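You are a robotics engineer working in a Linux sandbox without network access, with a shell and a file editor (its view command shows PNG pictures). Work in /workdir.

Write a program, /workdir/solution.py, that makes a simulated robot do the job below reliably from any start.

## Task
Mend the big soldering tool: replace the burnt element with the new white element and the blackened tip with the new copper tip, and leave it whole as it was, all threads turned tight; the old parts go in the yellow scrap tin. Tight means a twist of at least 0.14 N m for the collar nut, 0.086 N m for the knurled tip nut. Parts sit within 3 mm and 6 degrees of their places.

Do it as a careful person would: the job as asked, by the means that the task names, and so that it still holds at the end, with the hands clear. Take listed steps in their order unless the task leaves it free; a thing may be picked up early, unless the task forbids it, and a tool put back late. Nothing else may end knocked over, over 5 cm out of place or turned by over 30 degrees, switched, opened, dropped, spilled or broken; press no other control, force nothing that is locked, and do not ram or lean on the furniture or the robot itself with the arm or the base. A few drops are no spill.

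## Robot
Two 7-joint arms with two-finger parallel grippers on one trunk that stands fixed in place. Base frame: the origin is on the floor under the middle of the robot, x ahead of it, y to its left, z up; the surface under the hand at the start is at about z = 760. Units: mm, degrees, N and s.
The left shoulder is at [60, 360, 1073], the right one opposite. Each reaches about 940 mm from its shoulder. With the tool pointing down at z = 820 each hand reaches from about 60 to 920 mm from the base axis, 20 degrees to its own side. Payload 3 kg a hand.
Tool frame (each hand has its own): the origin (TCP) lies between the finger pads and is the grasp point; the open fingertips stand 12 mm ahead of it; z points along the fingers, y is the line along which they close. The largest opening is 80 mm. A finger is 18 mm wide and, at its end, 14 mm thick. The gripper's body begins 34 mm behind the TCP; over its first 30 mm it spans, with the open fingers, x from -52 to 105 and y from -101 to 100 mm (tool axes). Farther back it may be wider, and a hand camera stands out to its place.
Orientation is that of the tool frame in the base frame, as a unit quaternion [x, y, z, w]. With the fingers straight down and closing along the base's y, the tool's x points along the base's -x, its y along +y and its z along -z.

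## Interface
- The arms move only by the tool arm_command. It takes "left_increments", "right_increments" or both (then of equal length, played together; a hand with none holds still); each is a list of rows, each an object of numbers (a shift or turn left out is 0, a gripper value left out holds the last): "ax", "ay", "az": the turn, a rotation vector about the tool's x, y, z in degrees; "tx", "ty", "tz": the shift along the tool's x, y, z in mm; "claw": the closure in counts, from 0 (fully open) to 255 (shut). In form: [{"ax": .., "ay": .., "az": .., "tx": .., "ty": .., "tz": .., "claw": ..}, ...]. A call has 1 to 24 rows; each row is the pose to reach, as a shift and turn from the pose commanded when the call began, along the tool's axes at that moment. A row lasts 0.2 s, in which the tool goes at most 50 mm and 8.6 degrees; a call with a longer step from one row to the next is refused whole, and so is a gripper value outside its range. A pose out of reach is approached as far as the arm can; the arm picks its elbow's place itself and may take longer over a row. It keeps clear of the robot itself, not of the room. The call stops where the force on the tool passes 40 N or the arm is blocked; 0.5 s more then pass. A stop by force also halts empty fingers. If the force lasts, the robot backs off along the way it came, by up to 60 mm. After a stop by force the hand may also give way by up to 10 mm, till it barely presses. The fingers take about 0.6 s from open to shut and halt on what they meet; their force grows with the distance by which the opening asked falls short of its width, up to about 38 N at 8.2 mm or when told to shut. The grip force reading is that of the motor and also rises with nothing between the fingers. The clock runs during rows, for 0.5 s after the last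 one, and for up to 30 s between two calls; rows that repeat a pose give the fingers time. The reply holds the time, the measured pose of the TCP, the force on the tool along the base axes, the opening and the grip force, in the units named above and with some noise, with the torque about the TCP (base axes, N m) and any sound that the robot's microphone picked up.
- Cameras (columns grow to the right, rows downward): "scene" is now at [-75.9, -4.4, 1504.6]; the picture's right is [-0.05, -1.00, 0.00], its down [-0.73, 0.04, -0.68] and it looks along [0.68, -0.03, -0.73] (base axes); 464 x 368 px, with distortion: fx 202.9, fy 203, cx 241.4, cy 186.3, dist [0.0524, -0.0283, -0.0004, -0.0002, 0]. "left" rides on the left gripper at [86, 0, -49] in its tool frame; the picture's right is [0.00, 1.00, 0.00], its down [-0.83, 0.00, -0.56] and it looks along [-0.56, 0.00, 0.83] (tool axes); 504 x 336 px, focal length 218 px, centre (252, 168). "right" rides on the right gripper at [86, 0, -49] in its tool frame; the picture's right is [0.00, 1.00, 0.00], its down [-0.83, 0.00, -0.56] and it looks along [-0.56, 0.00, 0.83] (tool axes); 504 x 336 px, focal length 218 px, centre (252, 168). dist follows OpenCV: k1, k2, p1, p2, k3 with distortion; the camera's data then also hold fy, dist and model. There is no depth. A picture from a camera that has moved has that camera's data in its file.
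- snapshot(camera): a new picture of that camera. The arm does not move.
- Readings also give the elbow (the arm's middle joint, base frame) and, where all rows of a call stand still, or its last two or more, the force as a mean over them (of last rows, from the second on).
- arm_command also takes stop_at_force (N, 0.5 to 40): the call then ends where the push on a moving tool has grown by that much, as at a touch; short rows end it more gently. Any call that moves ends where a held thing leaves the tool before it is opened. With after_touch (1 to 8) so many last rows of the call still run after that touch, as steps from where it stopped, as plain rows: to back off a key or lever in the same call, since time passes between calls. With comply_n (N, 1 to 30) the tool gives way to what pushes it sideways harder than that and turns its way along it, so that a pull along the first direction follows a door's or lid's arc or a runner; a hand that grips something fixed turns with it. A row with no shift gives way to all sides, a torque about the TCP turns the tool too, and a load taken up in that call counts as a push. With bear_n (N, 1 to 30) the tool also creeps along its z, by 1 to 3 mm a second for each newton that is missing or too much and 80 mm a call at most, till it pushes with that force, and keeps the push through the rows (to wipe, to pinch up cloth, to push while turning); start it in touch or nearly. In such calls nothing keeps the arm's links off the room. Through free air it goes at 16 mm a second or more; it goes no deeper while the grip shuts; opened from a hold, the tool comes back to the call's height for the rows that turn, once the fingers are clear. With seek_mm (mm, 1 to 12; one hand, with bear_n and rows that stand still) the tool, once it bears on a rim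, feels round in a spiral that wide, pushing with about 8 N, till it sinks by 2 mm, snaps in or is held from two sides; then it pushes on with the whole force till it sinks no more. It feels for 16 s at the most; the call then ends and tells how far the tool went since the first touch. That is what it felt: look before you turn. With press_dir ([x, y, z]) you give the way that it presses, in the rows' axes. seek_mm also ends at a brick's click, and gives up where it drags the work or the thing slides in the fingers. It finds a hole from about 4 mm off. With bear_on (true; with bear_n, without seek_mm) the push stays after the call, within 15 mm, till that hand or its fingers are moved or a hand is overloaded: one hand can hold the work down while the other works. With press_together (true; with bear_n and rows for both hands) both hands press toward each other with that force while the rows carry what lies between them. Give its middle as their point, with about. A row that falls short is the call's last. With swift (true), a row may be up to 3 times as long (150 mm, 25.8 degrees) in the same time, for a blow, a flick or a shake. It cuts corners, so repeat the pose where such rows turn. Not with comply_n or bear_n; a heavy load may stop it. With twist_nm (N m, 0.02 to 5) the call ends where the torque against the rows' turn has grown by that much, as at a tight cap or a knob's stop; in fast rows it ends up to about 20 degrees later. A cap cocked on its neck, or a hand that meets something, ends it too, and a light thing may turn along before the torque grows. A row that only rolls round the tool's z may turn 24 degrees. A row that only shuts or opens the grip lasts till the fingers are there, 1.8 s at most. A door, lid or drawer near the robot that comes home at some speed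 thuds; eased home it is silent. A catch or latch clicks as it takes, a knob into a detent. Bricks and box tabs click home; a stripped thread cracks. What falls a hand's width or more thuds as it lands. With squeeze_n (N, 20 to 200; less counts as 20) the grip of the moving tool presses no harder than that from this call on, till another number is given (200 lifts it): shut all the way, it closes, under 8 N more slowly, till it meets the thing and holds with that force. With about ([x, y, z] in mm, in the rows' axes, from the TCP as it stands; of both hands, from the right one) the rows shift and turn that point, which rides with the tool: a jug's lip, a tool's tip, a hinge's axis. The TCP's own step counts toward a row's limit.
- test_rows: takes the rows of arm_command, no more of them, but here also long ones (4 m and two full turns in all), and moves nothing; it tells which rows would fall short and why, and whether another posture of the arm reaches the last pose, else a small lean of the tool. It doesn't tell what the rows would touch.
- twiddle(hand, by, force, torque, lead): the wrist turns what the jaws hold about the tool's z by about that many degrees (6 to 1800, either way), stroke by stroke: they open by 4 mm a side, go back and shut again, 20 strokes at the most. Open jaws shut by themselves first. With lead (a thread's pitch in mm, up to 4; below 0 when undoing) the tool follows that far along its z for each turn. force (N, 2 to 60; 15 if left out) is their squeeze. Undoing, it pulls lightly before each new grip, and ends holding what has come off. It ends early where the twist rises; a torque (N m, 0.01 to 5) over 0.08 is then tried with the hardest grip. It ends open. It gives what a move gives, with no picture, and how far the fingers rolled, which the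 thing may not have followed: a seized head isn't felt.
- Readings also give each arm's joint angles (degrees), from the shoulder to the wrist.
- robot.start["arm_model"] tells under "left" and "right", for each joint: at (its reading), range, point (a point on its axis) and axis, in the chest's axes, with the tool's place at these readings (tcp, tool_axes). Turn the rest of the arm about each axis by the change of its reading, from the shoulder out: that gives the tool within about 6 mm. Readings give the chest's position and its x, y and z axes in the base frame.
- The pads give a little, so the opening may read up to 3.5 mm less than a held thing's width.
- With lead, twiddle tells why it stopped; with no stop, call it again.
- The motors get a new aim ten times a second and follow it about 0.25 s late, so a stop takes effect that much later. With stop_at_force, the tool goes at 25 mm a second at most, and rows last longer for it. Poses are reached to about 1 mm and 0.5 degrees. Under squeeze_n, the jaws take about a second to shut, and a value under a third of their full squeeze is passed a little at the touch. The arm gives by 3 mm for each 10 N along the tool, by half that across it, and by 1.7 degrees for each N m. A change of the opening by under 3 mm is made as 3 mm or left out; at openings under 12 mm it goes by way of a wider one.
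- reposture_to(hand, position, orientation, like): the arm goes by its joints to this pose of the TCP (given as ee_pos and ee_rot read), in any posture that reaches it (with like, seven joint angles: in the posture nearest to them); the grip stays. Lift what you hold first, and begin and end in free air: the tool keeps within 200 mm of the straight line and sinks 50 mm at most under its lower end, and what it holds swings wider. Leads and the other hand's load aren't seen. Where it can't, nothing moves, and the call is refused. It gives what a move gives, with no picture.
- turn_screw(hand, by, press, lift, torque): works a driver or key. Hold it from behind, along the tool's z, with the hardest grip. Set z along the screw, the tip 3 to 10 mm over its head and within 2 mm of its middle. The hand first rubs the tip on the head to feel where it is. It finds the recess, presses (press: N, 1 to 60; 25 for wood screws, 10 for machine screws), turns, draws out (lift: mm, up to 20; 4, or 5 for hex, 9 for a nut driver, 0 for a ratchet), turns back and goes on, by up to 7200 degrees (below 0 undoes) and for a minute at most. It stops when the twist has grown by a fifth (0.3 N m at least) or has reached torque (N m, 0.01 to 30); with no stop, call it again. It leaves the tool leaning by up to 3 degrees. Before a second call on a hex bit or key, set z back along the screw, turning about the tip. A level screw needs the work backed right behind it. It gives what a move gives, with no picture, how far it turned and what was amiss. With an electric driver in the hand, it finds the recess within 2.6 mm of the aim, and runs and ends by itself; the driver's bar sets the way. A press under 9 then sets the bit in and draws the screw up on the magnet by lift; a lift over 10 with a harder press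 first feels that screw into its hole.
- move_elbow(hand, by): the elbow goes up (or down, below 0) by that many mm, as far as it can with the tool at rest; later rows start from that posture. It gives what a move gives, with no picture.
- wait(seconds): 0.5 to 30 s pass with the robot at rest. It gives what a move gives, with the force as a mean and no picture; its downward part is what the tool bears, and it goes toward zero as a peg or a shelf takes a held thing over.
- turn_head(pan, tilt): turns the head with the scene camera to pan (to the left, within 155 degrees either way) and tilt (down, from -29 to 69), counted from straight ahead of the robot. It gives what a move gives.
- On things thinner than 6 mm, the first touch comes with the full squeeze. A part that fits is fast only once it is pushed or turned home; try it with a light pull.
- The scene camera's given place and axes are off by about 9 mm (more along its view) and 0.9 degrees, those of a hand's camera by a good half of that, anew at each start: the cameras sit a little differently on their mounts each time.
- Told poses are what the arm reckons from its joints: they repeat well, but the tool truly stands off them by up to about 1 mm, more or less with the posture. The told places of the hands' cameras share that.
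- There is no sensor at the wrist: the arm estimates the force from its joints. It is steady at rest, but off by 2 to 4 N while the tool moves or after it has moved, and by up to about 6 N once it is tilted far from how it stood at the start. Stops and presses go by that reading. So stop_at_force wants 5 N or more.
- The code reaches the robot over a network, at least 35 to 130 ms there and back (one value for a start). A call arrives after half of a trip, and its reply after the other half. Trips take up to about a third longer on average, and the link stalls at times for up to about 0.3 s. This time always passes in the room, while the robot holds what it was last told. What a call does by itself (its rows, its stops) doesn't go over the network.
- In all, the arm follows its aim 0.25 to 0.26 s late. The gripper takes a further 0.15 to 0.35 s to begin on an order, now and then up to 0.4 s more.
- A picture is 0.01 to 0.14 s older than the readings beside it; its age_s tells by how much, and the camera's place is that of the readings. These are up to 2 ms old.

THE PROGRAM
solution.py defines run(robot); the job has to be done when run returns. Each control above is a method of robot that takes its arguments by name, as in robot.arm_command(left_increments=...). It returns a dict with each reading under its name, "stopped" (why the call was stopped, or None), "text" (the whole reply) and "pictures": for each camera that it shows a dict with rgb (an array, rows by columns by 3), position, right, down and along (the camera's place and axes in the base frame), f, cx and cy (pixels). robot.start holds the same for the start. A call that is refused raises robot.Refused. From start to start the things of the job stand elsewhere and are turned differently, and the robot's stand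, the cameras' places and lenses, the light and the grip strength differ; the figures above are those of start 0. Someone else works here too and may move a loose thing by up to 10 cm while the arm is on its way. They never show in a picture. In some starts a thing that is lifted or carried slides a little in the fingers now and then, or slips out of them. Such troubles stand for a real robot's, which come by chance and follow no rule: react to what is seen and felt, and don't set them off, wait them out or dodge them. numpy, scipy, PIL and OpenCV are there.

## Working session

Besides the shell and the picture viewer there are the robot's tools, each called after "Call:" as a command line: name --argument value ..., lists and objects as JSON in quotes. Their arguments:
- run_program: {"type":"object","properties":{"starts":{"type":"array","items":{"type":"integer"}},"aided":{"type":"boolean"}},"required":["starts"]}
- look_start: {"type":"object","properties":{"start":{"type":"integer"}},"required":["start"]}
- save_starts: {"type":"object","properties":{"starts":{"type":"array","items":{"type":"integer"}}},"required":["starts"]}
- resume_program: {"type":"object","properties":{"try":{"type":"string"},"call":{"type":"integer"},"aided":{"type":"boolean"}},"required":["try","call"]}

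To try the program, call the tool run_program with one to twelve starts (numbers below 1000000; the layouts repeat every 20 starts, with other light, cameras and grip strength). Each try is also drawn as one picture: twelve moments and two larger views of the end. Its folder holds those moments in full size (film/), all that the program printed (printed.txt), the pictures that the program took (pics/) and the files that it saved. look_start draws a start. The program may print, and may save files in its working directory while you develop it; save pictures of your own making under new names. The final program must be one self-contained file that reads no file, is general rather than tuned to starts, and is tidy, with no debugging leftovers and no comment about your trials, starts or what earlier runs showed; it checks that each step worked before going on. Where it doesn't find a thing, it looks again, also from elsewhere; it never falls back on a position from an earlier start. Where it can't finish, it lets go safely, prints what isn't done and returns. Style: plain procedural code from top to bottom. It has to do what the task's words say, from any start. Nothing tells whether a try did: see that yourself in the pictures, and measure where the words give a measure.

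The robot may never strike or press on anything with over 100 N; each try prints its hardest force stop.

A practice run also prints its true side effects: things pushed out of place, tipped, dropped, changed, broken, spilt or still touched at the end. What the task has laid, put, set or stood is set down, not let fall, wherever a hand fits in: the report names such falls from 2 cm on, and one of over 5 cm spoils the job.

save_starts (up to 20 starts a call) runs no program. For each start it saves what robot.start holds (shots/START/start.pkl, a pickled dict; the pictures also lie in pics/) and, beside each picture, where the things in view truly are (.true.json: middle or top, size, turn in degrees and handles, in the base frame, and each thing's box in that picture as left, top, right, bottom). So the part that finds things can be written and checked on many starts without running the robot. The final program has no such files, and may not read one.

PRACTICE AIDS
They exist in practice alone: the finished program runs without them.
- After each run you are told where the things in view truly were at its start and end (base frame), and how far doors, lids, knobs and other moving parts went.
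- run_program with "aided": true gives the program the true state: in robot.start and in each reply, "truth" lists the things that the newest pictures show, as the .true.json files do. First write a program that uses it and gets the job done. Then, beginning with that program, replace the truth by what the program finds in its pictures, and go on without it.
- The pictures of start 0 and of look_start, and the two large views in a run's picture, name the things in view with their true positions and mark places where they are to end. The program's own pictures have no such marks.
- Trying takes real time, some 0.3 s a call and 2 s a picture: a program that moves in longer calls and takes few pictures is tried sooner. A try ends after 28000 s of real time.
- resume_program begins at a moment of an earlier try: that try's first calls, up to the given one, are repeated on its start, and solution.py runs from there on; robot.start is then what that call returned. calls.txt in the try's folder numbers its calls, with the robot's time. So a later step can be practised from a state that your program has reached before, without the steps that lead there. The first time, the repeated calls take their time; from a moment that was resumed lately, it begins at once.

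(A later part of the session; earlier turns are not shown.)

```bash
cd /workdir && cat src/c_find.py src/d_bench.py
```

```text
def yellowness(view):
    red, green, blue = np.moveaxis(np.log(view["rgb"].astype(np.float32) + 12), 2, 0)
    yellow = np.minimum(red, green) - blue
    return yellow - np.median(yellow)


def spot_tool(view, table):
    """Where on the bench a dark column with a brass nut stands on light ground, and how clearly."""
    feet = grid(600, 6.0) + [600, 0, table]
    feet = feet.reshape(201, 201, 3)
    side = np.cross(UP, feet - view["eye"])
    side /= np.linalg.norm(side, axis=2, keepdims=True)
    light = cv2.GaussianBlur(np.log(view["rgb"].astype(np.float32).mean(2) + 12), (0, 0), 0.7)
    yellow = cv2.GaussianBlur(yellowness(view), (0, 0), 0.7)

    def at(image, aside, height):
        return sample(image, project(view, feet + aside * side + height * UP), np.nan)

    brass = at(yellow, 0, 177) - np.maximum.reduce([at(yellow, -22, 177), at(yellow, 22, 177), at(yellow, 0, 120)])
    collar = (at(light, -34, 110) + at(light, 34, 110)) / 2 - np.maximum(at(light, -8, 110), at(light, 8, 110))
    stand = np.maximum(at(light, -75, 0), at(light, 75, 0)) - np.maximum(at(light, -22, 10), at(light, 22, 10))
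    clarity = np.nan_to_num(np.minimum.reduce([2 * brass, collar, stand]), nan=-1.0)
    return feet.reshape(-1, 3)[clarity.argmax()], float(clarity.max())


def spot_tin(views, around, reach=260.0):
    """The middle and heading of the yellow tin, and how well it matches."""
    step = 2.0
    side = 2 * round(reach / step) + 1
    places = (grid(reach, step) + around + 0.75 * TIN_SIZE[2] * UP).reshape(side, side, 3)
    votes = np.zeros((side, side), np.float32)
    for view in views:
        yellow = np.clip((yellowness(view) - 0.33) * 8, -1, 1)
        rows, columns = np.indices(yellow.shape) - np.array([view["cy"], view["cx"]])[:, None, None]
        yellow[(rows > 56) | (rows > 0) & (np.abs(columns) < 16)] = 0  # fingers and held part
        votes += sample(yellow, project(view, places)) / len(views)
    offsets = grid(86, step).reshape(87, 87, 3)
    best = (-1.0, None, None)
    for yaw in range(0, 180, 4):
        beyond = np.maximum(np.abs(offsets @ heading(yaw)) - TIN_SIZE[0] / 2,
                            np.abs(offsets @ heading(yaw + 90)) - TIN_SIZE[1] / 2)
        inside, margin = beyond < 0, (beyond > 0) & (beyond < 14)
        match = cv2.filter2D(votes, -1, inside / inside.sum() - 0.5 * margin / margin.sum(),
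                             borderType=cv2.BORDER_CONSTANT) / 1.5
        if match.max() > best[0]:
            best = (float(match.max()), places.reshape(-1, 3)[match.argmax()], yaw)
    return level(best[1], around[2]), best[2], best[0]


def tin_filling(view, tin, yaw):
    """How many square millimetres of the tin's floor are covered."""
    spots = grid(50, 2.0)
    spots = spots[np.abs(spots[:, 1]) <= 28]
    floor = tin + 8 * UP + spots[:, :1] * heading(yaw) + spots[:, 1:2] * heading(yaw + 90)
    yellow = sample(yellowness(view), project(view, floor[None]))
    return 4 * int(np.sum(yellow < 0.5 * np.percentile(yellow, 75)))


def warmth(view, points):
    """How much redder than blue the picture is at those points."""
    red, _, blue = np.log(sample(view["rgb"].astype(np.float32), project(view, points[None]))[0] + 12).T
    return float(np.median(red - blue))


def spot_copper(views, around):
    """The place on the bench where most pictures show an upright copper-red rod."""
    feet = (grid(300, 2.0) + around).reshape(301, 301, 3)
    votes = []
    for view in views:
        red, green, _ = np.moveaxis(np.log(view["rgb"].astype(np.float32) + 30), 2, 0)
        redness = cv2.GaussianBlur(red - green, (0, 0), 0.8)
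        votes.append(np.min([sample(redness, project(view, feet + height * UP)) for height in (24, 32, 40)], 0))
    return feet.reshape(-1, 3)[np.mean(votes, 0).argmax()]


def flattened(view, places):
    """What the picture shows at those places, less its broad shading and the fingers."""
    shade = np.log(view["rgb"].astype(np.float32) + 30)
    detail = cv2.GaussianBlur(shade, (0, 0), 1.0) - cv2.GaussianBlur(shade, (0, 0), 6)
    detail[int(view["cy"]) + 56:, 130:-130] = np.nan
    return np.ma.masked_invalid(sample(detail, project(view, places), np.nan))


def spot_changes(before, now, around, reach):
    """The places on the free bench top where the pictures show something new, clearest first."""
    side = 2 * round(reach / 2) + 1
    places = (grid(reach, 2.0) + around).reshape(side, side, 3)
    old, new = (np.ma.stack([flattened(view, places) for view in views]) for views in (before, now))
    noise, change = (abs(flats - np.ma.median(old, axis=0)).mean(3) for flats in (old, new))
    noise = cv2.GaussianBlur(np.where(noise.count(0) >= 3, np.ma.median(noise, axis=0).filled(1), 1), (0, 0), 2.0)
    quiet = (noise < 2.2 * np.percentile(noise, 10)).astype(np.uint8)
    top = cv2.dilate(cv2.erode(quiet, np.ones((9, 9))), np.ones((17, 17)))
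    change = top * cv2.GaussianBlur(change.min(0).filled(0), (0, 0), 2.0)
    peaks = (change > 0.025) & (change == cv2.dilate(change, np.ones((11, 11))))
    log("CHANGES", *["%d,%d:%.3f" % (*p[:2], c) for p, c in sorted(zip(places[peaks], change[peaks]), key=lambda e: -e[1])[:12]])  #DBG
    return places[peaks][np.argsort(-change[peaks])]


def table_height(points):
    heights = np.sort(points[np.abs(points[:, 2] - TABLE_GUESS) < 80, 2])
    near = np.abs(heights[:, None] - heights) < 3
    return float(np.median(heights[near[near.sum(1).argmax()]]))


def leaning_plane(points, table):
    """The leaflet: a point of it and its normal, which points up and towards the work."""
    points = points[points[:, 2] > table + 15]
    corners = points[np.random.default_rng(0).integers(len(points), size=(3, 1500))]
    normals = np.cross(corners[1] - corners[0], corners[2] - corners[0])
    normals /= np.linalg.norm(normals, axis=1)[:, None] + 1e-9
    near = np.abs(normals @ points.T - (normals * corners[0]).sum(1)[:, None]) < 3
    leaning = (np.abs(normals[:, 2]) > 0.2) & (np.abs(normals[:, 2]) < 0.9)
    sheet = points[near[(near.sum(1) * leaning).argmax()]]
    normal = np.linalg.svd(sheet - sheet.mean(0), full_matrices=False)[2][2]
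    return sheet.mean(0), normal * np.sign(normal[2]), len(sheet)


# ---------------------------------------------------------------- the bench

# grip: TCP over the foot; width: of the part there; seat: its foot over the bench when built in;
# lead: how far it slides on or in; pull: the most that lifting it may take.
# The barrel carries shield and collar; the head is the barrel with tip, sleeve and tip nut screwed on.
PARTS = {
    "tip nut": dict(shape="tip nut", grip=17.5, width=20.0, seat=172.0, lead=48, pull=9),
    "sleeve": dict(shape="sleeve", grip=17.5, width=11.0, seat=180.0, lead=40, pull=15),
    "old tip": dict(shape="tip", grip=36.0, width=8.0, seat=162.0, lead=16, pull=30),
    "barrel": dict(shape="barrel", grip=58.0, width=13.3, seat=116.0, lead=65, pull=12),
    "spacer": dict(shape="spacer", grip=23.5, width=27.4, seat=100.0, lead=56, pull=30),
    "old element": dict(shape="element", grip=55.0, width=8.0, seat=90.0, lead=10, pull=38),
    "new element": dict(shape="element", grip=55.0, width=8.0, seat=91.0, lead=10, pull=38),
    "new tip": dict(shape="tip", grip=37.0, width=8.0, seat=161.0, lead=16, pull=30),
    "head": dict(shape="head", grip=71.5, width=20.0, seat=116.0, lead=65, pull=12),
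}
LEANING_GRIP = (19.5, -36.0)  # only a leaning hand reaches well down the spacer with its palm clear of the element
# How a part lies on its side: the dip towards its top, and the TCP's distance from its foot for the grip.
LYING = {"tip nut": (0, 11), "sleeve": (4, 13), "spacer": (0, 10), "tip": (7.7, 37), "element": (3.5, 55),
         "barrel": (0, 49), "head": (0, 60)}
LOWEST_TCP = 16.0  # over the bench, with leaning fingers
TRAVEL = 275.0  # TCP over the bench at which every carried part clears the tool
RACK_HEIGHT = 18.0
COLLAR_FOOT = 91.0
COLLAR_TRAVEL = 7.0  # from tight to free
COLLAR_TIGHT = 0.14  # N m
COLLAR_TILT = -77.0  # a nearly level hand passes under the tip
SWING_BEGIN, SWING_MIDDLE, SWING_END = 62.0, 105.0, 152.0  # turns of that hand, clear of leaflet and joint ends
STROKE_LIFT = (SWING_END - SWING_BEGIN) / 180  # on a pitch of 2 mm
NUT_FOOT = 168.0
NUT_GRIP = 20.6  # for turning, with the palm clear of the tip
SURE_MATCH = 0.22
CLEAR_MATCH = 0.3  # calls for no second opinion
TIN_MATCH = 0.45
SEATED = 4.5  # a part that stops higher over its seat has caught on something
# Offsets tried in turn where a part catches: along the pads, across them.
NUDGES = [(1, 0), (-1, 0), (0, 1), (0, -1), (2.2, 0), (-2.2, 0), (1.2, 1.2), (-1.2, -1.2), (1.2, -1.2), (-1.2, 1.2),
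          (3.5, 0), (-3.5, 0)]
# Spots beside the stand for the parts that go back: towards the leaflet, away from the rack.
SPOTS = [(-60, 180), (-15, 180), (45, 170), (-105, 145), (-60, 125), (-15, 115), (45, 115), (-100, 70), (-105, 190),
         (-105, 0), (-85, -70), (-50, -105), (-95, -130), (-45, -160)]
HAND_ROOM = 110.0  # farther off than this, one part leaves room to grip another


def above(point, height):
    return level(point, S["table"] + height)


def on_tool(height):
    return above(S["axis"], height)


def shape_of(name):
    return SHAPES[PARTS[name]["shape"]]


def standing_shape(name):
    """The outline of a standing part, less what the rack hides."""
    if name.startswith("new"):
        return [(radius, max(height, RACK_HEIGHT - 2)) for radius, height in shape_of(name)[1:]]
    return shape_of(name)


def lying_shape(name):
    return LYING_COLLAR if name in ("barrel", "head") else shape_of(name)


def beyond_tin(points):
    """How far points lie outside the tin, seen from above."""
    return np.maximum(np.abs((points - S["tin"]) @ heading(S["tin yaw"])) - TIN_SIZE[0] / 2,
                      np.abs((points - S["tin"]) @ heading(S["tin yaw"] + 90)) - TIN_SIZE[1] / 2)


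def clearance(point, yaw, tilt=0.0, opening=30.0, apart_from=None):
    """The least gap between the hand at that pose and what stands on the bench."""
    body = [(x, y, z) for z in (-34, -64, -100) for x in (-32, 0, 32) for y in range(-100, 101, 10)]
    body += [(x, y, z) for z in (-34, -64) for x in (-52, 50, 70, 90, 105) for y in (-30, 0, 30)]
    wrist = (-130, -160, -190) + ((-230, -270) if abs(tilt) > 40 else ())
    body += [(x, y, z) for z in wrist for x in (-50, 0, 50) for y in (-50, -20, 20, 50)]
    body += [(x, side * (opening / 2 + out), z) for x in (-9, 9) for side in (-1, 1)
             for out, z in ((0, 12), (14, 12), (18, -10), (35, -30))]
    body = point + np.array(body) @ attitude(yaw, tilt).T
    height = body[:, 2] - S["table"]
    posts = [(S["axis"], 22, 130), (S["axis"], 50, 35)] + [(hole, 22, RACK_HEIGHT) for hole in S["rack"]]
    for name, foot in [(name, on_tool(PARTS[name]["seat"])) for name in S["built in"]] + list(S["places"].items()):
        radius, length = np.max(shape_of(name), axis=0)
        if name != apart_from:
            posts.append((foot, radius, foot[2] - S["table"] + length))
    gaps = [np.maximum(np.linalg.norm((body - foot)[:, :2], axis=1) - radius, height - top)
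            for foot, radius, top in posts]
    gaps.append(S["leaflet"] + np.minimum(height * S["lean"], 55) - (body - S["axis"]) @ heading(S["ahead"]))
    if apart_from != "tin":
        gaps.append(np.maximum(beyond_tin(body), height - TIN_SIZE[2]))
    return float(np.min(gaps))


def wrist_can(yaw):
    return -90 <= yaw - S["radial"] <= 180


def grips(name):
    """The ways of holding a part, best first, as TCP over its foot and tilt of the hand."""
    return ([LEANING_GRIP] if name == "spacer" else []) + [(PARTS[name]["grip"], 0.0)]


def held_tilt():
    return S["grip"][1] if S["holding"] else 0.0


def free_yaw(name, foot, grip):
    """The turn of the hand that leaves most room for that grip on a part there, or None if there is no room."""
    point, tilt, opening = foot + grip[0] * UP, grip[1], PARTS[name]["width"] + 16
    gaps = {yaw: min(clearance(point, yaw, tilt, opening, name), clearance(point + 32 * UP, yaw, 0, opening, name), 12)
            for yaw in S["usual yaw"] + np.arange(-180, 181, 15)
            if wrist_can(yaw) and (not tilt or yaw - S["radial"] < 100)}
    yaw = max(gaps, key=lambda yaw: gaps[yaw] - 0.03 * abs(yaw - S["usual yaw"]))
    return yaw if gaps[yaw] > 2 else None


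def roomy_grips(name):
    return [grip for grip in grips(name) if free_yaw(name, S["places"][name], grip) is not None]


def rise():
    """Straight up to travel height; empty fingers turn down on the way."""
    height = S["aim"][2] - S["table"]
    if abs(S["tilt"]) > 5 and height < 125:
        go(above(S["aim"], 130))
    if abs(S["tilt"]) > 1 or height < TRAVEL - 2:
        go(above(S["aim"], max(TRAVEL, height)), S["yaw"], held_tilt())


def rest():
    rise()
    go(level(S["aim"], max(S["aim"][2], REST[2] - 60)))
    go(REST, 0, 0)


def straighten_arm():
    """The shoulder winds up as the arm works. Unwind it in free air before a joint runs out."""
    if abs(S["reply"]["right_joint angles"][2]) > 25:
        rest()
        note(S["robot"].reposture_to(hand="right", position=S["reply"]["right_ee_pos"],
                                     orientation=S["reply"]["right_ee_rot"], like=REST_POSTURE))
        dbg_move([], {"reposture": 1})  #DBG
        adopt_measured()


def over_tool(height, yaw, opening=None):
    """Bring the hand over the tool, no lower than that height, and turn it there."""
    if np.linalg.norm((S["aim"] - S["axis"])[:2]) > 5:
        rise()
    go(on_tool(max(S["aim"][2] - S["table"], height)), opening=opening)
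    go(S["aim"], yaw, 0)


# ---------------------------------------------------------------- finding the things

def photo(camera="right"):
    reply = S["robot"].snapshot(camera=camera)
    listen(reply)
    dbg_snap(reply, camera)  #DBG
    return prepared(reply["pictures"][camera], S["mount"] if camera == "right" else np.zeros(6))


def look(point, yaw, tilt=0.0, **options):
    """A picture from that pose, taken at rest."""
    poses = line(point, yaw, tilt)
    why = follow(poses + poses[-1:] * 2, **options)
    if why and why != "out of reach":
        raise GiveUp(f"a move was stopped: {why}")
    return photo()


def look_round_tool():
    over_tool(242, S["radial"] + 160)
    return [look(on_tool(242), S["radial"] + turn) for turn in (160, 70, -20)]


def park_left_arm():
    way = np.array([400.0, 400.0, 1200.0]) - S["reply"]["left_ee_pos"]
    way = Rotation.from_quat(S["reply"]["left_ee_rot"]).inv().apply(way)
    count = min(24, math.ceil(np.linalg.norm(way) / 40))
    rows = [dict(zip(("tx", "ty", "tz"), map(float, way * (k + 1) / count))) for k in range(count)]
    note(S["robot"].arm_command(left_increments=rows))


def calibrate_over(middle):
    """Find how the hand camera sits, and the bench top. Gives the pictures and the points seen in them."""
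    S["radial"] = radial = bearing(middle - RIGHT_SHOULDER)
    go(above(middle, 360), radial - 60, 0, opening=80)
    aside = 60 * heading(radial + 30)
    poses = [(0, 350, -60, 0), (1, 300, -60, 0), (-1, 300, -60, 0), (0, 295, -60, 20), (0, 295, -60, -20)]
    poses += [(0, 285, turn, 0) for turn in (-85, -30, 30, 90, 150)]
    views = [look(above(middle + step * aside, height), radial + turn, tilt) for step, height, turn, tilt in poses]
    S["mount"], points = calibrate(views)
    points = points[np.linalg.norm((points - middle)[:, :2], axis=1) < 420]
    S["table"] = table_height(points)
    return [prepared(view, S["mount"]) for view in views], points


def find_tool():
    """Find the tool and the leaflet behind it. Gives the pictures of the bench."""
    for pan in (None, 0, -30, 30):
        if pan is not None:
            rest()
            note(S["robot"].turn_head(pan=pan, tilt=45))
        middle, clarity = spot_tool(photo("scene"), S["table"])
        if clarity < 0.5:
            continue
        views, points = calibrate_over(middle)
        S["axis"], match = locate(views[-5:], SHAPES["tool"], above(middle, COLLAR_FOOT), 75)
        spot, normal, count = leaning_plane(points, S["table"])
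        log("TOOL", "%.2f %.2f" % (clarity, match), count, len(points))  #DBG
        if match > SURE_MATCH and count > 20:
            break
    else:
        raise GiveUp("the soldering tool is not to be seen")
    S["radial"] = bearing(S["axis"] - RIGHT_SHOULDER)
    close = look_round_tool()
    S["axis"] = locate(close, SHAPES["tool"], S["axis"], 3)[0]
    S["nut height"] = height_of(close, NUT_ON_TOOL, on_tool(NUT_FOOT))[0]
    S["table"] = float(np.median([S["table"], S["axis"][2] - COLLAR_FOOT, S["nut height"] - NUT_FOOT]))
    S["ahead"] = bearing(-normal)
    S["leaflet"] = (spot - on_tool(0)) @ normal / (heading(S["ahead"]) @ normal)
    S["lean"] = normal[2] / np.linalg.norm(normal[:2])
    return views


def look_all_round(point):
    go(level(point, max(point[2], S["aim"][2])), S["radial"] - 80, 0)
    return [look(point, S["radial"] + turn) for turn in (-80, 5, 90, 175)]


def inspect(name, place, others):
    """Look closely at what may be the part. Gives match, foot and axis of the pose that fits best."""
    length = shape_of(name)[-1][1]
    height = next((height for height in (95, 130, 175, 205, 235) if height > length + 25
                   and min(clearance(above(place, height), yaw, 0, 50, name) for yaw in range(0, 360, 15)) > 10), TRAVEL)
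    views = look_all_round(above(place, height))
    rise()
    step, reach = (6, 35) if length > 30 else (15, 16)
    poses = [(standing_shape(name), 0, -90, 0.0)]
    poses += [(lying_shape(name), yaw, LYING[PARTS[name]["shape"]][0], 0.03) for yaw in range(0, 360, step)]
    poses += [(shape_of(name), 0, 90, 0.01)] if length < 30 and name in S["fallen"] else []
    found = []
    for shape, yaw, dip, handicap in poses:
        foot, axis = resting(shape, above(place, 0), yaw, dip)
        foot, match = locate(views, shape, foot, reach, axis=axis, avoid=others)
        found.append((match - handicap, foot, axis))
    log("INSPECT", name, place, height, "up %.2f" % found[0][0], "last %.2f" % found[-1][0], *["%.2f %s %.0f/%.0f;" % (m, f, bearing(a), -math.degrees(math.asin(a[2]))) for m, f, a in sorted(found, key=lambda e: -e[0])[:3]], dbg_true(name, 0))  #DBG
    return max(found, key=lambda pose: pose[0])


def search(name, around):
    """Look over the bench for a part that is not standing where it was expected. Gives its foot and axis."""
    others = [foot for other, foot in S["places"].items() if other != name] + [S["axis"]]
    others += [] if name.startswith("new") else S["rack"]
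    tried, best = [], (0.0, None, None)
    for centre, reach in ((around, 120), (around, 200), (S["axis"], 270)):
        rise()
        views = look_all_round(above(centre, TRAVEL))
        foot, match = locate(views, standing_shape(name), above(centre, 0), reach, avoid=others)
        log("SEARCH", name, foot, "%.2f" % match)  #DBG
        places = [foot] if match > SURE_MATCH else []
        for place in places + list(spot_changes(S["bare bench"], views, above(centre, 0), reach)[:12]):
            apart = min(np.linalg.norm((place - other)[:2]) for other in others + tried)
            before_leaflet = (place - S["axis"]) @ heading(S["ahead"]) < S["leaflet"]
            if best[0] < CLEAR_MATCH and apart > 14 and before_leaflet and beyond_tin(place) > 0:
                tried.append(place)
                best = max(best, inspect(name, place, others), key=lambda pose: pose[0])
        if best[0] > SURE_MATCH:
            straighten_arm()
            return best[1:]
    raise GiveUp(f"the {name} is not to be found on the bench")


def find_tin():
    """Find the tin from above. Gives how much of its floor is covered."""
    rise()
    sweep = [S["radial"] + turn for turn in (-60, 30, 120)]
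    for centre, yaws, reach in ((S["tin"], [S["usual yaw"]], 130), (S["tin"], sweep, 200), (S["axis"], sweep, 300)):
        views = [look(above(centre, TRAVEL), yaw) for yaw in yaws]
        tin, tin_yaw, match = spot_tin(views, above(centre, 0), reach)
        log("TIN", tin, tin_yaw, "%.2f" % match, [tin_filling(view, tin, tin_yaw) for view in views])  #DBG
        if match > TIN_MATCH:
            S["tin"], S["tin yaw"] = tin, tin_yaw
            return tin_filling(views[0], tin, tin_yaw)
    raise GiveUp("the scrap tin is not to be seen")


def survey():
    """Find the tool, the tin and the new parts."""
    S["built in"] = {"tip nut", "sleeve", "old tip", "barrel", "spacer", "old element"}
    park_left_arm()
    S["bare bench"] = views = find_tool()
    guess = spot_copper(views, on_tool(0))
    S["rack side"] = np.sign((guess - S["axis"]) @ heading(S["ahead"] + 90))
    S["usual yaw"] = S["ahead"] + 35 * S["rack side"]
    S["tin"], S["tin yaw"], match = spot_tin(views, on_tool(0))
    log("SURVEY", S["mount"], "table %.1f" % S["table"], "axis", S["axis"], "nut %.1f" % S["nut height"], "ahead %.1f leaflet %.1f" % (S["ahead"], S["leaflet"]), S["tin"], S["tin yaw"], "%.2f" % match)  #DBG
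    if match < TIN_MATCH:
        find_tin()
    for name, reach in (("new tip", 8), ("new element", 60)):
        foot, match = locate(views, standing_shape(name), guess, reach, avoid=S["places"].values())
        log("NEW", name, foot, "%.2f" % match)  #DBG
        S["places"][name] = guess = foot if match > SURE_MATCH - 0.06 else search(name, guess)[0]
    S["rack"] = [guess + hole * (S["places"]["new tip"] - guess) for hole in range(4)]


def crosswise_pose(name, foot, yaw):
    """The lowest pose over a part from which the hand can look across its gripping turn and swing back."""
    for height in (112, 145, 175, 205, 235):
        for turn in (90, -90, 70, -70):
            gaps = [clearance(above(foot, height), yaw + turn * share, 0, PARTS[name]["width"] + 16, name)
                    for share in np.linspace(0, 1, 7)]
            if height > shape_of(name)[-1][1] + 40 and wrist_can(yaw + turn) and min(gaps) > 10:
                return above(foot, height), yaw + turn
    return above(foot, TRAVEL), yaw + (90 if wrist_can(yaw + 90) else -90)


def measure(name, grip):
    """Measure from two sides where a part stands. Gives its foot and how well it matches.

    The hand ends over the part, open and turned for that grip.
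    """
    shape, foot = standing_shape(name), S["places"][name]
    yaw = free_yaw(name, foot, grip)
    point, across = crosswise_pose(name, foot, yaw)
    rise()
    go(above(foot, TRAVEL), across, 0, opening=PARTS[name]["width"] + 16)
    views = [look(point, across)]
    seen, match = locate(views, shape, foot, 8)
    log("HIGH", name, seen - foot, "%.2f" % match, point[2], across, yaw)  #DBG
    if match > SURE_MATCH - 0.04:
        go(S["aim"], yaw, 0)
        views.append(look(level(seen, foot[2] + shape[-1][1] + 36), yaw))
        seen, match = locate(views, shape, level(seen, foot[2]), 4)
        log("CLOSE", name, seen, seen - foot, "%.2f" % match, dbg_true(name, seen))  #DBG
    return above(seen, 0) if abs(seen[2] - S["table"]) < 4 else seen, match
```

```bash
cd /workdir && cat src/e_parts.py
```

```text
# ---------------------------------------------------------------- handling parts

def hand_for(foot, yaw):
    """Where the TCP must be for the held part to stand at foot."""
    return foot - attitude(yaw, held_tilt()) @ S["held foot"]


def held_foot():
    return S["pos"] + S["rot"] @ S["held foot"]


def release():
    jaws(min(S["width"] + 16, 80))


def leave_spacer():
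    """The spacer can ride up inside the collar. Shake it down while it is still threaded on the element."""
    for _ in range(5):
        follow([(S["aim"] - depth * UP, S["yaw"], 0) for depth in (14, 0, 14, 0, 14, 0, 0, 0)])
        view = photo()
        ring = np.array([heading(bearing(view["eye"] - S["axis"]) + turn) for turn in range(-40, 41, 10)])
        log("SPACER", "%.2f" % (warmth(view, on_tool(107) + 14 * ring) - warmth(view, on_tool(92) + 19 * ring)))  #DBG
        if warmth(view, on_tool(107) + 14 * ring) > warmth(view, on_tool(92) + 19 * ring) + 0.1:
            return
    S["doubts"].append("the spacer was not to be seen under the lifted collar")


def lean_in(name, poses):
    """Bring the hand down over the first of these poses that has room and is in reach. Gives it, or None."""
    for point, yaw, tilt in poses:
        route = [(above(point, TRAVEL), (S["yaw"] + yaw) / 2, 0), (above(point, TRAVEL), yaw, 0),
                 (above(point, 205), yaw, tilt), (point + 55 * UP, yaw, tilt), (point, yaw, tilt)]
        if wrist_can(yaw) and clearance(point, yaw, tilt, PARTS[name]["width"] + 16, name) > 2 and in_reach(route):
            for pose in route[1:-1]:
                go(*pose)
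            return point, yaw, tilt
    return None


def pinch(name, point, axis):
    """Grip a fallen part across its axis, the hand leaning as far towards its top as there is room.

    Tells what was amiss: "hemmed in", "missed" or None.
    """
    turns = range(0, 360, 30) if axis[2] < -0.5 else [0]
    poses = [(point, bearing(axis) + turn + 180 * (tilt > 0) + whole, tilt)
             for tilt in (32, -48, 20, -30, 1, -1) for turn in turns for whole in (-360, 0, 360)]
    jaws(PARTS[name]["width"] + 16)
    if lean_in(name, poses) is None:
        return "hemmed in"
    for outwards in (0, 12, 24):
        settle(point + 35 * UP + outwards * axis, S["yaw"], S["tilt"])
        move(above(S["aim"], LOWEST_TCP - 3), step=1.25, stop_at_force=5)
        high = S["pos"][2] - S["table"] - LOWEST_TCP
        width = jaws(0) if high < 5 else 80
        log("PINCH", name, "%.1f" % high, width, S["yaw"], S["tilt"])  #DBG
        if 6 < width < 22 if name in ("barrel", "head") else abs(width - PARTS[name]["width"]) < 3:
            S["holding"] = name
            return None
        jaws(PARTS[name]["width"] + 16)
        go(S["aim"] + 35 * UP)
        if name not in ("barrel", "head"):  # only there can the shield be in the way
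            break
    rise()
    return "missed"


def stand_up(name, foot, axis):
    """Take up a fallen part, lean the hand the other way and set the part down. Tells what was amiss, or None.

    A part that stands on its head comes to lie on its side.
    """
    shape, along = lying_shape(name), LYING[PARTS[name]["shape"]][1]
    trouble = pinch(name, above(foot + along * axis, LOWEST_TCP), axis)
    if trouble:
        return trouble
    turn = -np.sign(S["tilt"]) * math.degrees(math.acos(axis[2]))
    tilt = np.clip(S["tilt"] + turn, *((-48, 32) if along < 20 else (-68, 45)))
    swing = attitude(S["yaw"], tilt) @ S["rot"].T
    middle, axis = swing @ (foot + axis * shape[-1][1] / 2 - S["pos"]), swing @ axis
    under = resting(shape, np.zeros(3), 0, -math.degrees(math.asin(axis[2])))[0][2] + axis[2] * shape[-1][1] / 2
    S["held foot"] = attitude(S["yaw"], tilt).T @ (middle - under * UP)
    S["grip"] = (max(under - middle[2], LOWEST_TCP), 0.0)
    go(S["aim"] + 40 * UP, step=5)
    go(above(S["aim"], 205), step=25)
    rise()
    S["places"].pop(name)
    if lean_in(name, [(above(spot, S["grip"][0]), S["radial"] + turn, tilt) for spot in free_spots()
                      for turn in (90, 60, 120, -90, -60, 30, 150, 0, -30)]) is None:
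        raise GiveUp(f"there is no room to stand the {name} up")
    move(S["aim"] - 85 * UP, step=1.25, stop_at_force=5)
    log("STOOD", name, "%.1f" % (S["pos"][2] - S["table"]), S["grip"], S["yaw"], tilt, dbg_true(name, held_foot()))  #DBG
    S["places"][name] = above(held_foot(), 0)
    release()
    go(S["aim"] + 60 * UP, step=10)
    rise()
    return None


def find_again(name):
    """Bring the open hand over a part on the bench, and choose its grip. Tells what was amiss, or None.

    A part that is not seen there is looked for, and stood up if it has fallen over.
    """
    for searched in (False, True):
        roomy = roomy_grips(name)
        if roomy and name not in S["fallen"]:
            foot, match = measure(name, roomy[0])
            if match > (SURE_MATCH if searched else CLEAR_MATCH):
                S["places"][name], S["grip"] = foot, roomy[0]
                return None
        if searched:
            return "unclear" if roomy else "hemmed in"
        foot, axis = search(name, S["places"][name])
        if axis[2] < 0.5:
            S["places"][name] = above(foot + axis * lying_shape(name)[-1][1] / 2, 0)
            S["fallen"].add(name)
            return stand_up(name, foot, axis) or "stood up"
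        S["places"][name] = foot
        S["fallen"].discard(name)


def take(name):
    """Grip a part and lift it to travel height. Tells what was amiss, such as "missed" or "stuck", or None."""
    part = PARTS[name]
    opening = part["width"] + 16
    straighten_arm()
    if name in S["places"]:
        trouble = find_again(name)
        if trouble:
            return trouble
        foot, yaw = S["places"][name], S["yaw"]
    else:
        foot, yaw, S["grip"] = on_tool(part["seat"]), S["usual yaw"], grips(name)[0]
        over_tool(part["seat"] + part["grip"] + 30, yaw, opening)
    point, tilt = foot + S["grip"][0] * UP, S["grip"][1]
    settle(point + 22 * UP, yaw, tilt)
    blocked = move(point, yaw, tilt, step=5, stop_at_force=8)
    if blocked or abs(jaws(0) - part["width"]) > 2.2:
        log("MISSED", name, blocked, S["width"])  #DBG
        jaws(opening)
        rise()
        return "missed"
    S["holding"] = name
    S["held foot"] = S["rot"].T @ (foot - S["pos"]) * [1, 0, 1]
    dbg_held("grip")  #DBG
    start = S["aim"]
    for height, step in ((6, 1), (38, 4)):
        if move(start + height * UP, step=step, stop_at_force=part["pull"]):
            log("STUCK", name, S["pos"] - start)  #DBG
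            move(start, step=1.25, stop_at_force=part["pull"] + 5)
            jaws(opening)
            return "stuck"
    if name in ("barrel", "head") and name not in S["places"]:
        leave_spacer()
    go(above(start, TRAVEL), step=25)
    S["places"].pop(name, None)
    S["built in"].discard(name)
    return None


def check_hold():
    """See whether the part has slid in the fingers, and allow for it. Gives the picture."""
    shape = shape_of(S["holding"])
    if S["holding"] in ("barrel", "head"):
        shape = HANGING_COLLAR + shape[3:]
    view = look(S["aim"], S["yaw"], held_tilt())
    height, match = height_of([view], shape, held_foot(), 16)
    log("HOLD", S["holding"], "%.1f %.2f" % (held_foot()[2] - height, match))  #DBG
    if match > height_of([view], shape, held_foot(), 2)[1] + 0.09:
        S["held foot"] += S["rot"][2] * (height - held_foot()[2])
    dbg_held("look")  #DBG
    return view


def lower(foot, yaw, lead):
    """Bring the held part down by touch. Gives how far it stopped above foot."""
    point = hand_for(foot, yaw)
    go(level(point, S["aim"][2]), yaw, held_tilt())
    go(point + (lead + 26) * UP)
    adopt_measured()
    settle(point + (lead + 14) * UP, yaw, held_tilt())
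    if not move(point + 3 * UP, step=1.25, stop_at_force=6):
        move(point - 16 * UP, step=1, stop_at_force=5)
    dbg_held("down %.1f" % (S["pos"][2] - point[2]))  #DBG
    return S["pos"][2] - point[2]


def is_free(spot):
    gaps = [np.linalg.norm((spot - other)[:2]) for other in S["places"].values()]
    return min(gaps, default=99) > 38 and beyond_tin(spot) > 28


def free_spots():
    spots = [on_tool(0) + forward * heading(S["ahead"]) - aside * S["rack side"] * heading(S["ahead"] + 90)
             for forward, aside in SPOTS]
    return filter(is_free, spots)


def park(name, clear_of=None):
    """Stand the held part on a free spot beside the stand, if need be well clear of another part."""
    for foot in free_spots():
        yaw = free_yaw(name, foot, S["grip"])
        if yaw is None or clear_of and np.linalg.norm(foot - S["places"][clear_of]) < HAND_ROOM:
            continue
        go(above(foot, TRAVEL), yaw, held_tilt())
        tin, tin_yaw, match = spot_tin([check_hold()], foot, 130)
        if match > TIN_MATCH and np.linalg.norm(tin - foot) < 110:
            S["tin"], S["tin yaw"] = tin, tin_yaw
        yaw, hanging = free_yaw(name, foot, S["grip"]), 26 if name in ("barrel", "head") else 0
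        if is_free(foot) and yaw is not None and -13 < lower(foot, yaw, hanging) < 14:
            S["places"][name] = above(held_foot(), 0)
            release()
            rise()
            return True
        rise()
    raise GiveUp(f"there is no free spot for the {name}")


def feel_in(name, yaw):
    """Lower the held part onto its seat, feeling for the way where it catches. Tells whether it got there."""
    foot = on_tool(PARTS[name]["seat"])
    seated = 12 if name in ("barrel", "head") else SEATED  # from there on the collar is on its thread: no lifting
    high = lower(foot, yaw, PARTS[name]["lead"])
    for forward, aside in NUDGES:
        if high < seated:
            break
        log("CAUGHT", name, "%.1f" % high)  #DBG
        if name in ("tip nut", "sleeve", "spacer"):
            down = list(map(float, -S["aim_rot"][2]))
            send([{}, {}], (S["aim"], S["aim_rot"], yaw, held_tilt()), bear_n=8, seek_mm=3, press_dir=down)
            adopt_measured()
        if held_foot()[2] - foot[2] > high - 3:
            point = hand_for(foot + forward * heading(yaw) + aside * heading(yaw + 90), yaw)
            go(S["aim"] + 5 * UP, step=2.5)
            settle(level(point, S["aim"][2]), yaw, held_tilt())
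        move(level(S["aim"], hand_for(foot, yaw)[2] - 8), step=1, stop_at_force=5)
        high = held_foot()[2] - foot[2]
        dbg_held("again %.1f" % high)  #DBG
    return -6 < high < seated


def build_in(name):
    """Put the held part in its place on the tool. Tells whether it is seen there."""
    seat, shape, yaw = PARTS[name]["seat"], shape_of(name), S["usual yaw"]
    go(on_tool(TRAVEL), yaw, held_tilt())
    check_hold()
    if not feel_in(name, yaw):
        go(on_tool(TRAVEL), step=10)
        park(name)
        return False
    release()
    over = on_tool(seat + shape[-1][1] + 45)
    go(over)
    for turn in (0, 70):
        match = height_of([look(over, yaw + turn)], shape, on_tool(seat), 4)[1]
        log("BUILT", name, "0 %.2f" % match, dbg_true(name, on_tool(seat)))  #DBG
        if match > 0.08:
            S["built in"].add(name)
            return True
    return False


def press_element():
    """Push the element into its catch with the shut fingertips."""
    top = PARTS["new element"]["seat"] + shape_of("new element")[-1][1] + 12
    over_tool(top + 30, S["usual yaw"])
    jaws(0)
    for _ in range(3):
        settle(on_tool(top + 10), S["usual yaw"])
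        if not move(on_tool(top - 10), step=1, stop_at_force=5):
            raise GiveUp("the white element is not in its socket")
        move(S["aim"] - 18 * UP, step=0.8, stop_at_force=31)
        go(on_tool(top + 25), step=5)
        if not S["popped"]:
            return


def tin_approach(length):
    """A leaning pose of the hand from which a rod tips over along the tin, and that the arm can take."""
    choices = []
    for turn in (0, 10, -10, 20, -20, 30, -30):
        for yaw in S["tin yaw"] + turn + 180 * np.arange(-2, 3):
            for tilt in (-30, -20):
                point = S["tin"] + 4 * UP - 25 * heading(yaw) - length * attitude(yaw, tilt)[:, 2]
                gap = clearance(point, yaw, tilt, apart_from="tin")
                if wrist_can(yaw) and gap > 6:
                    choices.append((min(gap, 25) - 0.2 * abs(turn) - 0.5 * (tilt + 30), point, yaw, tilt))
    for _, point, yaw, tilt in sorted(choices, key=lambda choice: -choice[0]):
        route = [(above(point, TRAVEL), (S["yaw"] + yaw) / 2, 0), (above(point, TRAVEL), yaw, 0),
                 (above(point, 205), yaw, tilt / 2), (above(point, 135), yaw, tilt), (point, yaw, tilt)]
        if in_reach(route):
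            return point, yaw, tilt
    raise GiveUp("the scrap tin cannot be reached")


def more_in_tin():
    """Tells whether another part has come to lie in the tin."""
    for _ in range(2):
        filling = find_tin()
        if filling > S["scrap"] + 100:
            S["scrap"] = filling
            return True
    return False


def scrap(name):
    """Lay the held rod into the tin."""
    for _ in range(4):
        find_tin()
        point, yaw, tilt = tin_approach(S["held foot"][2])
        go(above(point, TRAVEL), yaw, 0)
        tin, tin_yaw, match = spot_tin([look(above(point, 130), yaw, tilt)], S["tin"], 130)
        log("TIN2", tin - S["tin"], tin_yaw, "%.2f" % match, yaw, tilt)  #DBG
        if match > 0.25 and np.linalg.norm(tin - S["tin"]) < 14 and abs(wrap(tin_yaw - S["tin yaw"], 180)) < 15:
            if not move(point + 12 * UP, step=5, stop_at_force=6):
                move(point - 8 * UP, step=1, stop_at_force=5)
            log("TIN3", S["pos"] - point)  #DBG
            if S["pos"][2] - point[2] < 16:
                jaws(30)
                if not more_in_tin():
                    S["doubts"].append(f"the {name} is not to be seen in the tin")
                return True
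    raise GiveUp("the way into the scrap tin is blocked")


def make_room(name):
    """Set aside the tallest of the parts that stand round this one."""
    near = [other for other, foot in S["places"].items() if not other.startswith("new") and roomy_grips(other)
            and np.linalg.norm(foot - S["places"][name]) < HAND_ROOM]
    log("MAKE ROOM", name, near)  #DBG
    if not near:
        raise GiveUp(f"there is no room for the hand round the {name}")
    transfer(max(near, key=lambda other: shape_of(other)[-1][1]), lambda other: park(other, name))


def transfer(name, deliver, loosen=None):
    """Take a part and deliver it; after a slip, find it and begin again."""
    troubles = []
    for _ in range(12):
        try:
            troubles.append(take(name))
            if troubles[-1] is None and deliver(name):
                return
        except Dropped:
            log("DROPPED", name, S["pos"], dbg_true(name, S["pos"]))  #DBG
            troubles.append("dropped")
            if np.linalg.norm((S["pos"] - S["axis"])[:2]) > 12:
                S["places"][name] = above(held_foot(), 0)
                S["fallen"].add(name)
            else:
                S["places"].pop(name, None)
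            jaws(PARTS[name]["width"] + 16)
            rise()
            if deliver is scrap and more_in_tin():
                S["places"].pop(name, None)
                return
        if troubles[-1] == "hemmed in":
            make_room(name)
        if troubles[-1] == "stuck" and name not in S["places"]:
            if deliver is build_in:  # it has slipped onto its seat, and its thread has caught
                S["built in"].add(name)
                return
            if loosen:
                loosen()
        if troubles[-2:] == ["missed", "missed"]:
            S["places"].setdefault(name, on_tool(0))
            S["fallen"].add(name)
            S["built in"].discard(name)
    raise GiveUp(f"the {name} could not be moved")
```

```bash
cd /workdir && cat src/f_job.py src/z_debug.py
```

```text
# ---------------------------------------------------------------- the tip nut

def turn_nut(way, presses, height):
    """Half turns of the tip nut, way 1 undoing; pressing on it keeps the barrel from spinning along."""
    yaw = S["radial"] + 70 - 90 * way
    straighten_arm()
    over_tool(215, yaw, 32)
    for press in presses:
        settle(on_tool(height + NUT_GRIP), yaw)
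        if abs(jaws(0) - PARTS["tip nut"]["width"]) > 2.2:
            raise GiveUp("the tip nut is not on the tool")
        roll(180 * way, bear_n=press)
        jaws(32)
        height = min(max(height + 0.5 * way, NUT_FOOT), PARTS["tip nut"]["seat"])
        go(above(S["aim"], height + NUT_GRIP + 1))
        roll(-180 * way)


def undo_nut():
    dbg_begin()  #DBG
    turn_nut(1, [25] + [10] * 8, NUT_FOOT)


def undo_nut_further():
    turn_nut(1, [30, 15, 10], NUT_FOOT + 2)


def tighten_nut():
    """Screw the tip nut down, tighten it against the pressed barrel, and see that it is as low as it was."""
    high = PARTS["tip nut"]["seat"] - NUT_FOOT
    for allowed in (1.3, 1.8, 2.3):
        turn_nut(-1, [8] + [24] * math.ceil(2 * max(high, 0) + 3.5), NUT_FOOT + high)
        seen, match = height_of(look_round_tool(), NUT_ON_TOOL, on_tool(NUT_FOOT))
        high = seen - S["nut height"]
        log("NUT", "%.1f %.2f" % (high, match), dbg_true("tip nut", on_tool(NUT_FOOT)))  #DBG
        if high < allowed and match > 0.08:
            S["built in"] = {"new element", "spacer", "head"}
            return
    raise GiveUp("the tip nut does not go down its thread")


# ---------------------------------------------------------------- the collar nut

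def at_collar(turn, lift, back=0.0):
    """The pose for gripping the collar from the side, turn counted from the line of the arm."""
    yaw = S["radial"] + turn
    point = on_tool(COLLAR_FOOT + 23 + lift) + 3 * heading(yaw)
    return point - back * attitude(yaw, COLLAR_TILT)[:, 2], yaw, COLLAR_TILT


def swing(turn, begin_lift, end_lift, **options):
    """Swing the hand round the collar to that turn."""
    first = S["yaw"] - S["radial"]
    count = max(1, math.ceil(abs(turn - first) / 7))
    why = follow([at_collar(first + (turn - first) * share, begin_lift + (end_lift - begin_lift) * share)
                  for share in np.arange(1, count + 1) / count], **options)
    if why == "out of reach":
        raise GiveUp("the arm cannot swing round the collar nut")
    return why


def collar_lift():
    """Look at the collar from the side. Gives how far it stands above where it was first seen."""
    view = look(*at_collar(SWING_MIDDLE, 0, 70), opening=58)
    height, match = height_of([view], COLLAR_ON_TOOL, on_tool(COLLAR_FOOT + 3), 9)
    log("COLLAR", "%.1f %.2f" % (height - S["table"], match), dbg_true("collar", on_tool(COLLAR_FOOT)))  #DBG
    if match < 0.12:
        raise GiveUp("the collar nut is not to be seen on the tool")
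    return min(max(height - S.setdefault("collar height", height), 0), COLLAR_TRAVEL)


def face_collar():
    point, yaw, tilt = at_collar(SWING_MIDDLE, 0, 70)
    straighten_arm()
    rise()
    go(above(point, TRAVEL), yaw, 0)
    go(above(point, TRAVEL), yaw, tilt)


def close_in(lift):
    go(*at_collar(SWING_MIDDLE, lift, 20))
    adopt_measured()
    go(*at_collar(SWING_MIDDLE, lift), step=5, stop_at_force=12)


def grip_collar():
    if abs(jaws(0) - 39) > 3:
        raise GiveUp("the collar nut is not between the fingers")


def leave_collar():
    jaws(58)
    go(*at_collar(S["yaw"] - S["radial"], 0, 70))
    go(above(S["aim"], TRAVEL))
    rise()


def undo_collar():
    """Unscrew the collar until a light pull lifts it."""
    face_collar()
    lift = collar_lift()
    close_in(lift)
    for _ in range(28):
        swing(SWING_BEGIN, lift, lift)
        grip_collar()
        raised = min(COLLAR_TRAVEL, lift + STROKE_LIFT)
        swing(SWING_END, lift, raised)
        if lift >= COLLAR_TRAVEL:
            if not move(S["aim"] + 4 * UP, step=1, stop_at_force=8):
                move(S["aim"] - 4 * UP, step=1, stop_at_force=6)
                leave_collar()
                return
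            move(*at_collar(SWING_END, lift))
        lift = raised
        jaws(54)
    raise GiveUp("the collar nut does not come free")


def tightening_stroke(lift):
    """Turn the collar down a stroke, or till the fingers slip round it. Gives the twist that it stood."""
    swing(SWING_END, lift, lift)
    grip_collar()
    swing(SWING_BEGIN, lift, max(0, lift - STROKE_LIFT))
    twist = S["reply"]["right_moment"][2]
    jaws(54)
    log("TIGHTEN", "%.1f %.2f" % (lift, twist - S["reply"]["right_moment"][2]), dbg_true("collar", on_tool(COLLAR_FOOT)))  #DBG
    return twist - S["reply"]["right_moment"][2]


def tighten_collar():
    """Screw the collar down the whole of its thread and three strokes more. See and feel that it is tight."""
    face_collar()
    lift, thread = collar_lift(), COLLAR_TRAVEL
    for _ in range(3):
        close_in(lift)
        twists = [tightening_stroke(max(0, lift - stroke * STROKE_LIFT))
                  for stroke in range(math.ceil(thread / STROKE_LIFT) + 3)]
        swing(SWING_MIDDLE, 0, 0)
        lift = thread = collar_lift()
        if lift < 3 and np.mean(twists[-3:]) > COLLAR_TIGHT:
            break
    else:
        if lift >= 3:
            raise GiveUp("the collar nut does not go down its thread")
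        S["doubts"].append("the fingers slip round the collar nut, but its twist could not be told from the noise")
    leave_collar()


# ---------------------------------------------------------------- the job

def close_up():
    """Tighten the collar over an element that sits in its catch. Work on the tip nut can jolt it out."""
    for tries_left in (3, 2, 1, 0):
        if S["popped"]:
            undo_collar()
            transfer("head", park, undo_collar)
            press_element()
            transfer("head", build_in)
        if not S["popped"] or not tries_left:
            tighten_collar()
        if not S["popped"]:
            return
    S["doubts"].append("the white element is in its place but was heard to leave its catch")


def withdraw():
    go(above(S["aim"], TRAVEL + 100))


def let_go():
    """Set down what the hand holds and take the hand clear."""
    try:
        if S["tilt"] < -50 and S["aim"][2] - S["table"] < 150:
            leave_collar()
        if S["holding"]:
            rise()
            park(S["holding"])
    except (GiveUp, Dropped, S["robot"].Refused) as trouble:
        print(f"The part could not be set aside: {trouble}.")
    try:
        if S["holding"]:
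            S["holding"] = None
            move(above(S["aim"], 14), step=1.25, stop_at_force=6)
        release()
        rise()
    except (GiveUp, S["robot"].Refused) as trouble:
        print(f"The hand could not be lifted clear: {trouble}.")


def run(robot):
    begin(robot)
    steps = [
        ("find the tool and the parts", survey),
        ("undo the tip nut", undo_nut),
        ("take off the tip nut", transfer, "tip nut", park, undo_nut_further),
        ("take off the sleeve", transfer, "sleeve", park),
        ("scrap the blackened tip", transfer, "old tip", scrap),
        ("undo the collar nut", undo_collar),
        ("lift off barrel, shield and collar", transfer, "barrel", park, undo_collar),
        ("take off the spacer", transfer, "spacer", park),
        ("scrap the burnt element", transfer, "old element", scrap),
        ("fit the white element", transfer, "new element", build_in),
        ("push the element home", press_element),
        ("put back the spacer", transfer, "spacer", build_in),
        ("put back barrel, shield and collar", transfer, "barrel", build_in),
        ("fit the copper tip", transfer, "new tip", build_in),
        ("put back the sleeve", transfer, "sleeve", build_in),
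        ("put back the tip nut", transfer, "tip nut", build_in),
        ("tighten the tip nut", tighten_nut),
        ("tighten the collar nut", close_up),
        ("take the hand clear", withdraw),
    ]
    for done, (_, step, *details) in enumerate(steps):
        log("STEP", steps[done][0])  #DBG
        try:
            step(*details)
        except Exception as trouble:  # whatever it is, the hand must let go safely
            log("GIVEUP", trouble)  #DBG
            let_go()
            print(f"Stopped because {trouble}. Not done: " + "; ".join(left[0] for left in steps[done:]) + ".")
            break
    else:
        dbg_end()  #DBG
        print("The soldering tool is mended, with both nuts tight.")
    for doubt in S["doubts"]:
        print(f"In doubt: {doubt}.")

np.set_printoptions(precision=1, suppress=True, linewidth=250)
import sys as _sys, time as _time, pickle as _pickle
_LOG = open('log.txt', 'w'); _D = {'n': 0}; _T = {}; _PK = open('views.pk', 'wb')
_NM = {'tip nut':'knurled tip nut','sleeve':'tip sleeve','old tip':'blackened tip','barrel':'steel barrel','spacer':'ceramic spacer','old element':'burnt element','new element':'white element','new tip':'copper tip','collar':'collar nut','head':'steel barrel'}
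def log(*a): print('  #', *a, file=_LOG, flush=True)
def _out(*a): print(*a, file=_LOG, flush=True)
def dbg_truth(r):
    t = r.get('truth', []); t = t['things'] if isinstance(t, dict) else t; o = []
    for x in t:
        n = x['name']
        if 'size' in x and 'centre' in x and 'dispenser' not in n:
            _T[n] = dict(x, n=_D['n'])
            s = '%s:%d,%d,%d-%d/%d/%d' % (n.split()[-1] if 'element' not in n and n[-3:] not in ('tip','nut') else n.split()[0], *x['centre'][:2], *x['foot_top_z'], x['yaw'], x['tilt'])
            if _D.get(n) != s: o.append(s)
            _D[n] = s
    if o: _out('      T', ' '.join(o))
def dbg_true(name, foot):
    x = _T.get(_NM[name])
    if not x: return ''
    return 'true%s %s yaw %d tilt %d' % ('' if x['n'] == _D['n'] else '(old)', np.r_[x['centre'][:2], x['foot_top_z'][0]] - foot, x['yaw'], x['tilt'])
def dbg_held(tag):
    x = _T.get(_NM[S['holding']])
    if not x: return log('HELD', S['holding'], tag, S['held foot'])
    log('HELD', S['holding'], tag, S['held foot'], 'true-est' + ('' if x['n'] == _D['n'] else '(old)'), S['rot'].T @ (np.r_[x['centre'][:2], x['foot_top_z'][0]] - held_foot()), 'tilt', x['tilt'])
def _who():
    fr = _sys._getframe(2); names = []
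    while fr and len(names) < 3:
        if fr.f_code.co_name not in ('send', 'follow', 'move', 'go', '<listcomp>', '<lambda>', 'photo'): names.append(fr.f_code.co_name)
        if fr.f_code.co_name == 'run': break
        fr = fr.f_back
    return '<'.join(names)
def dbg_move(rows, options):
    r = S['reply']; _D['n'] += 1
    f = lambda v: ','.join('%g' % round(x, 2) for x in v)
    _out(_D['n'], _who(), 'p', f(S['pos']), 'y%.0f t%.0f' % (S['yaw'], S['tilt']), 'e', f(np.round(S['pos'] - S['aim'], 1)), 'er', f(np.round(Rotation.from_matrix(S['rot'] @ S['aim_rot'].T).as_rotvec(degrees=True), 1)),
        'F', f(r['right_ft_force']), 'M', f(r['right_moment']), 'w', S['width'], 'g', r['right_finger_force'], 'J', f(np.round(r['right_joint angles'])), *['%s=%s' % kv for kv in options.items()])
    for l in r['text'].split('\n'):
        if not l.startswith(('t:', 'left_', 'right_', 'chest', 'head', 'pictures', 'left joints', 'right joints', 'truth', 'stops so far')): _out('     |', l[:110])
    dbg_truth(r)
def dbg_snap(reply, cam):
    _D['n'] += 1; who = _who(); _out(_D['n'], 'snap', cam, who); dbg_truth(reply)
    p = dict(reply['pictures'][cam]); p['png'] = cv2.imencode('.png', p.pop('rgb'))[1]
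    _pickle.dump(dict(p, n=_D['n'], cam=cam, who=who, S={k: v for k, v in S.items() if k not in ('robot', 'reply')}, truth=dict(_T)), _PK); _PK.flush()
def dbg_end():
    pass
def dbg_begin():
    pass
```

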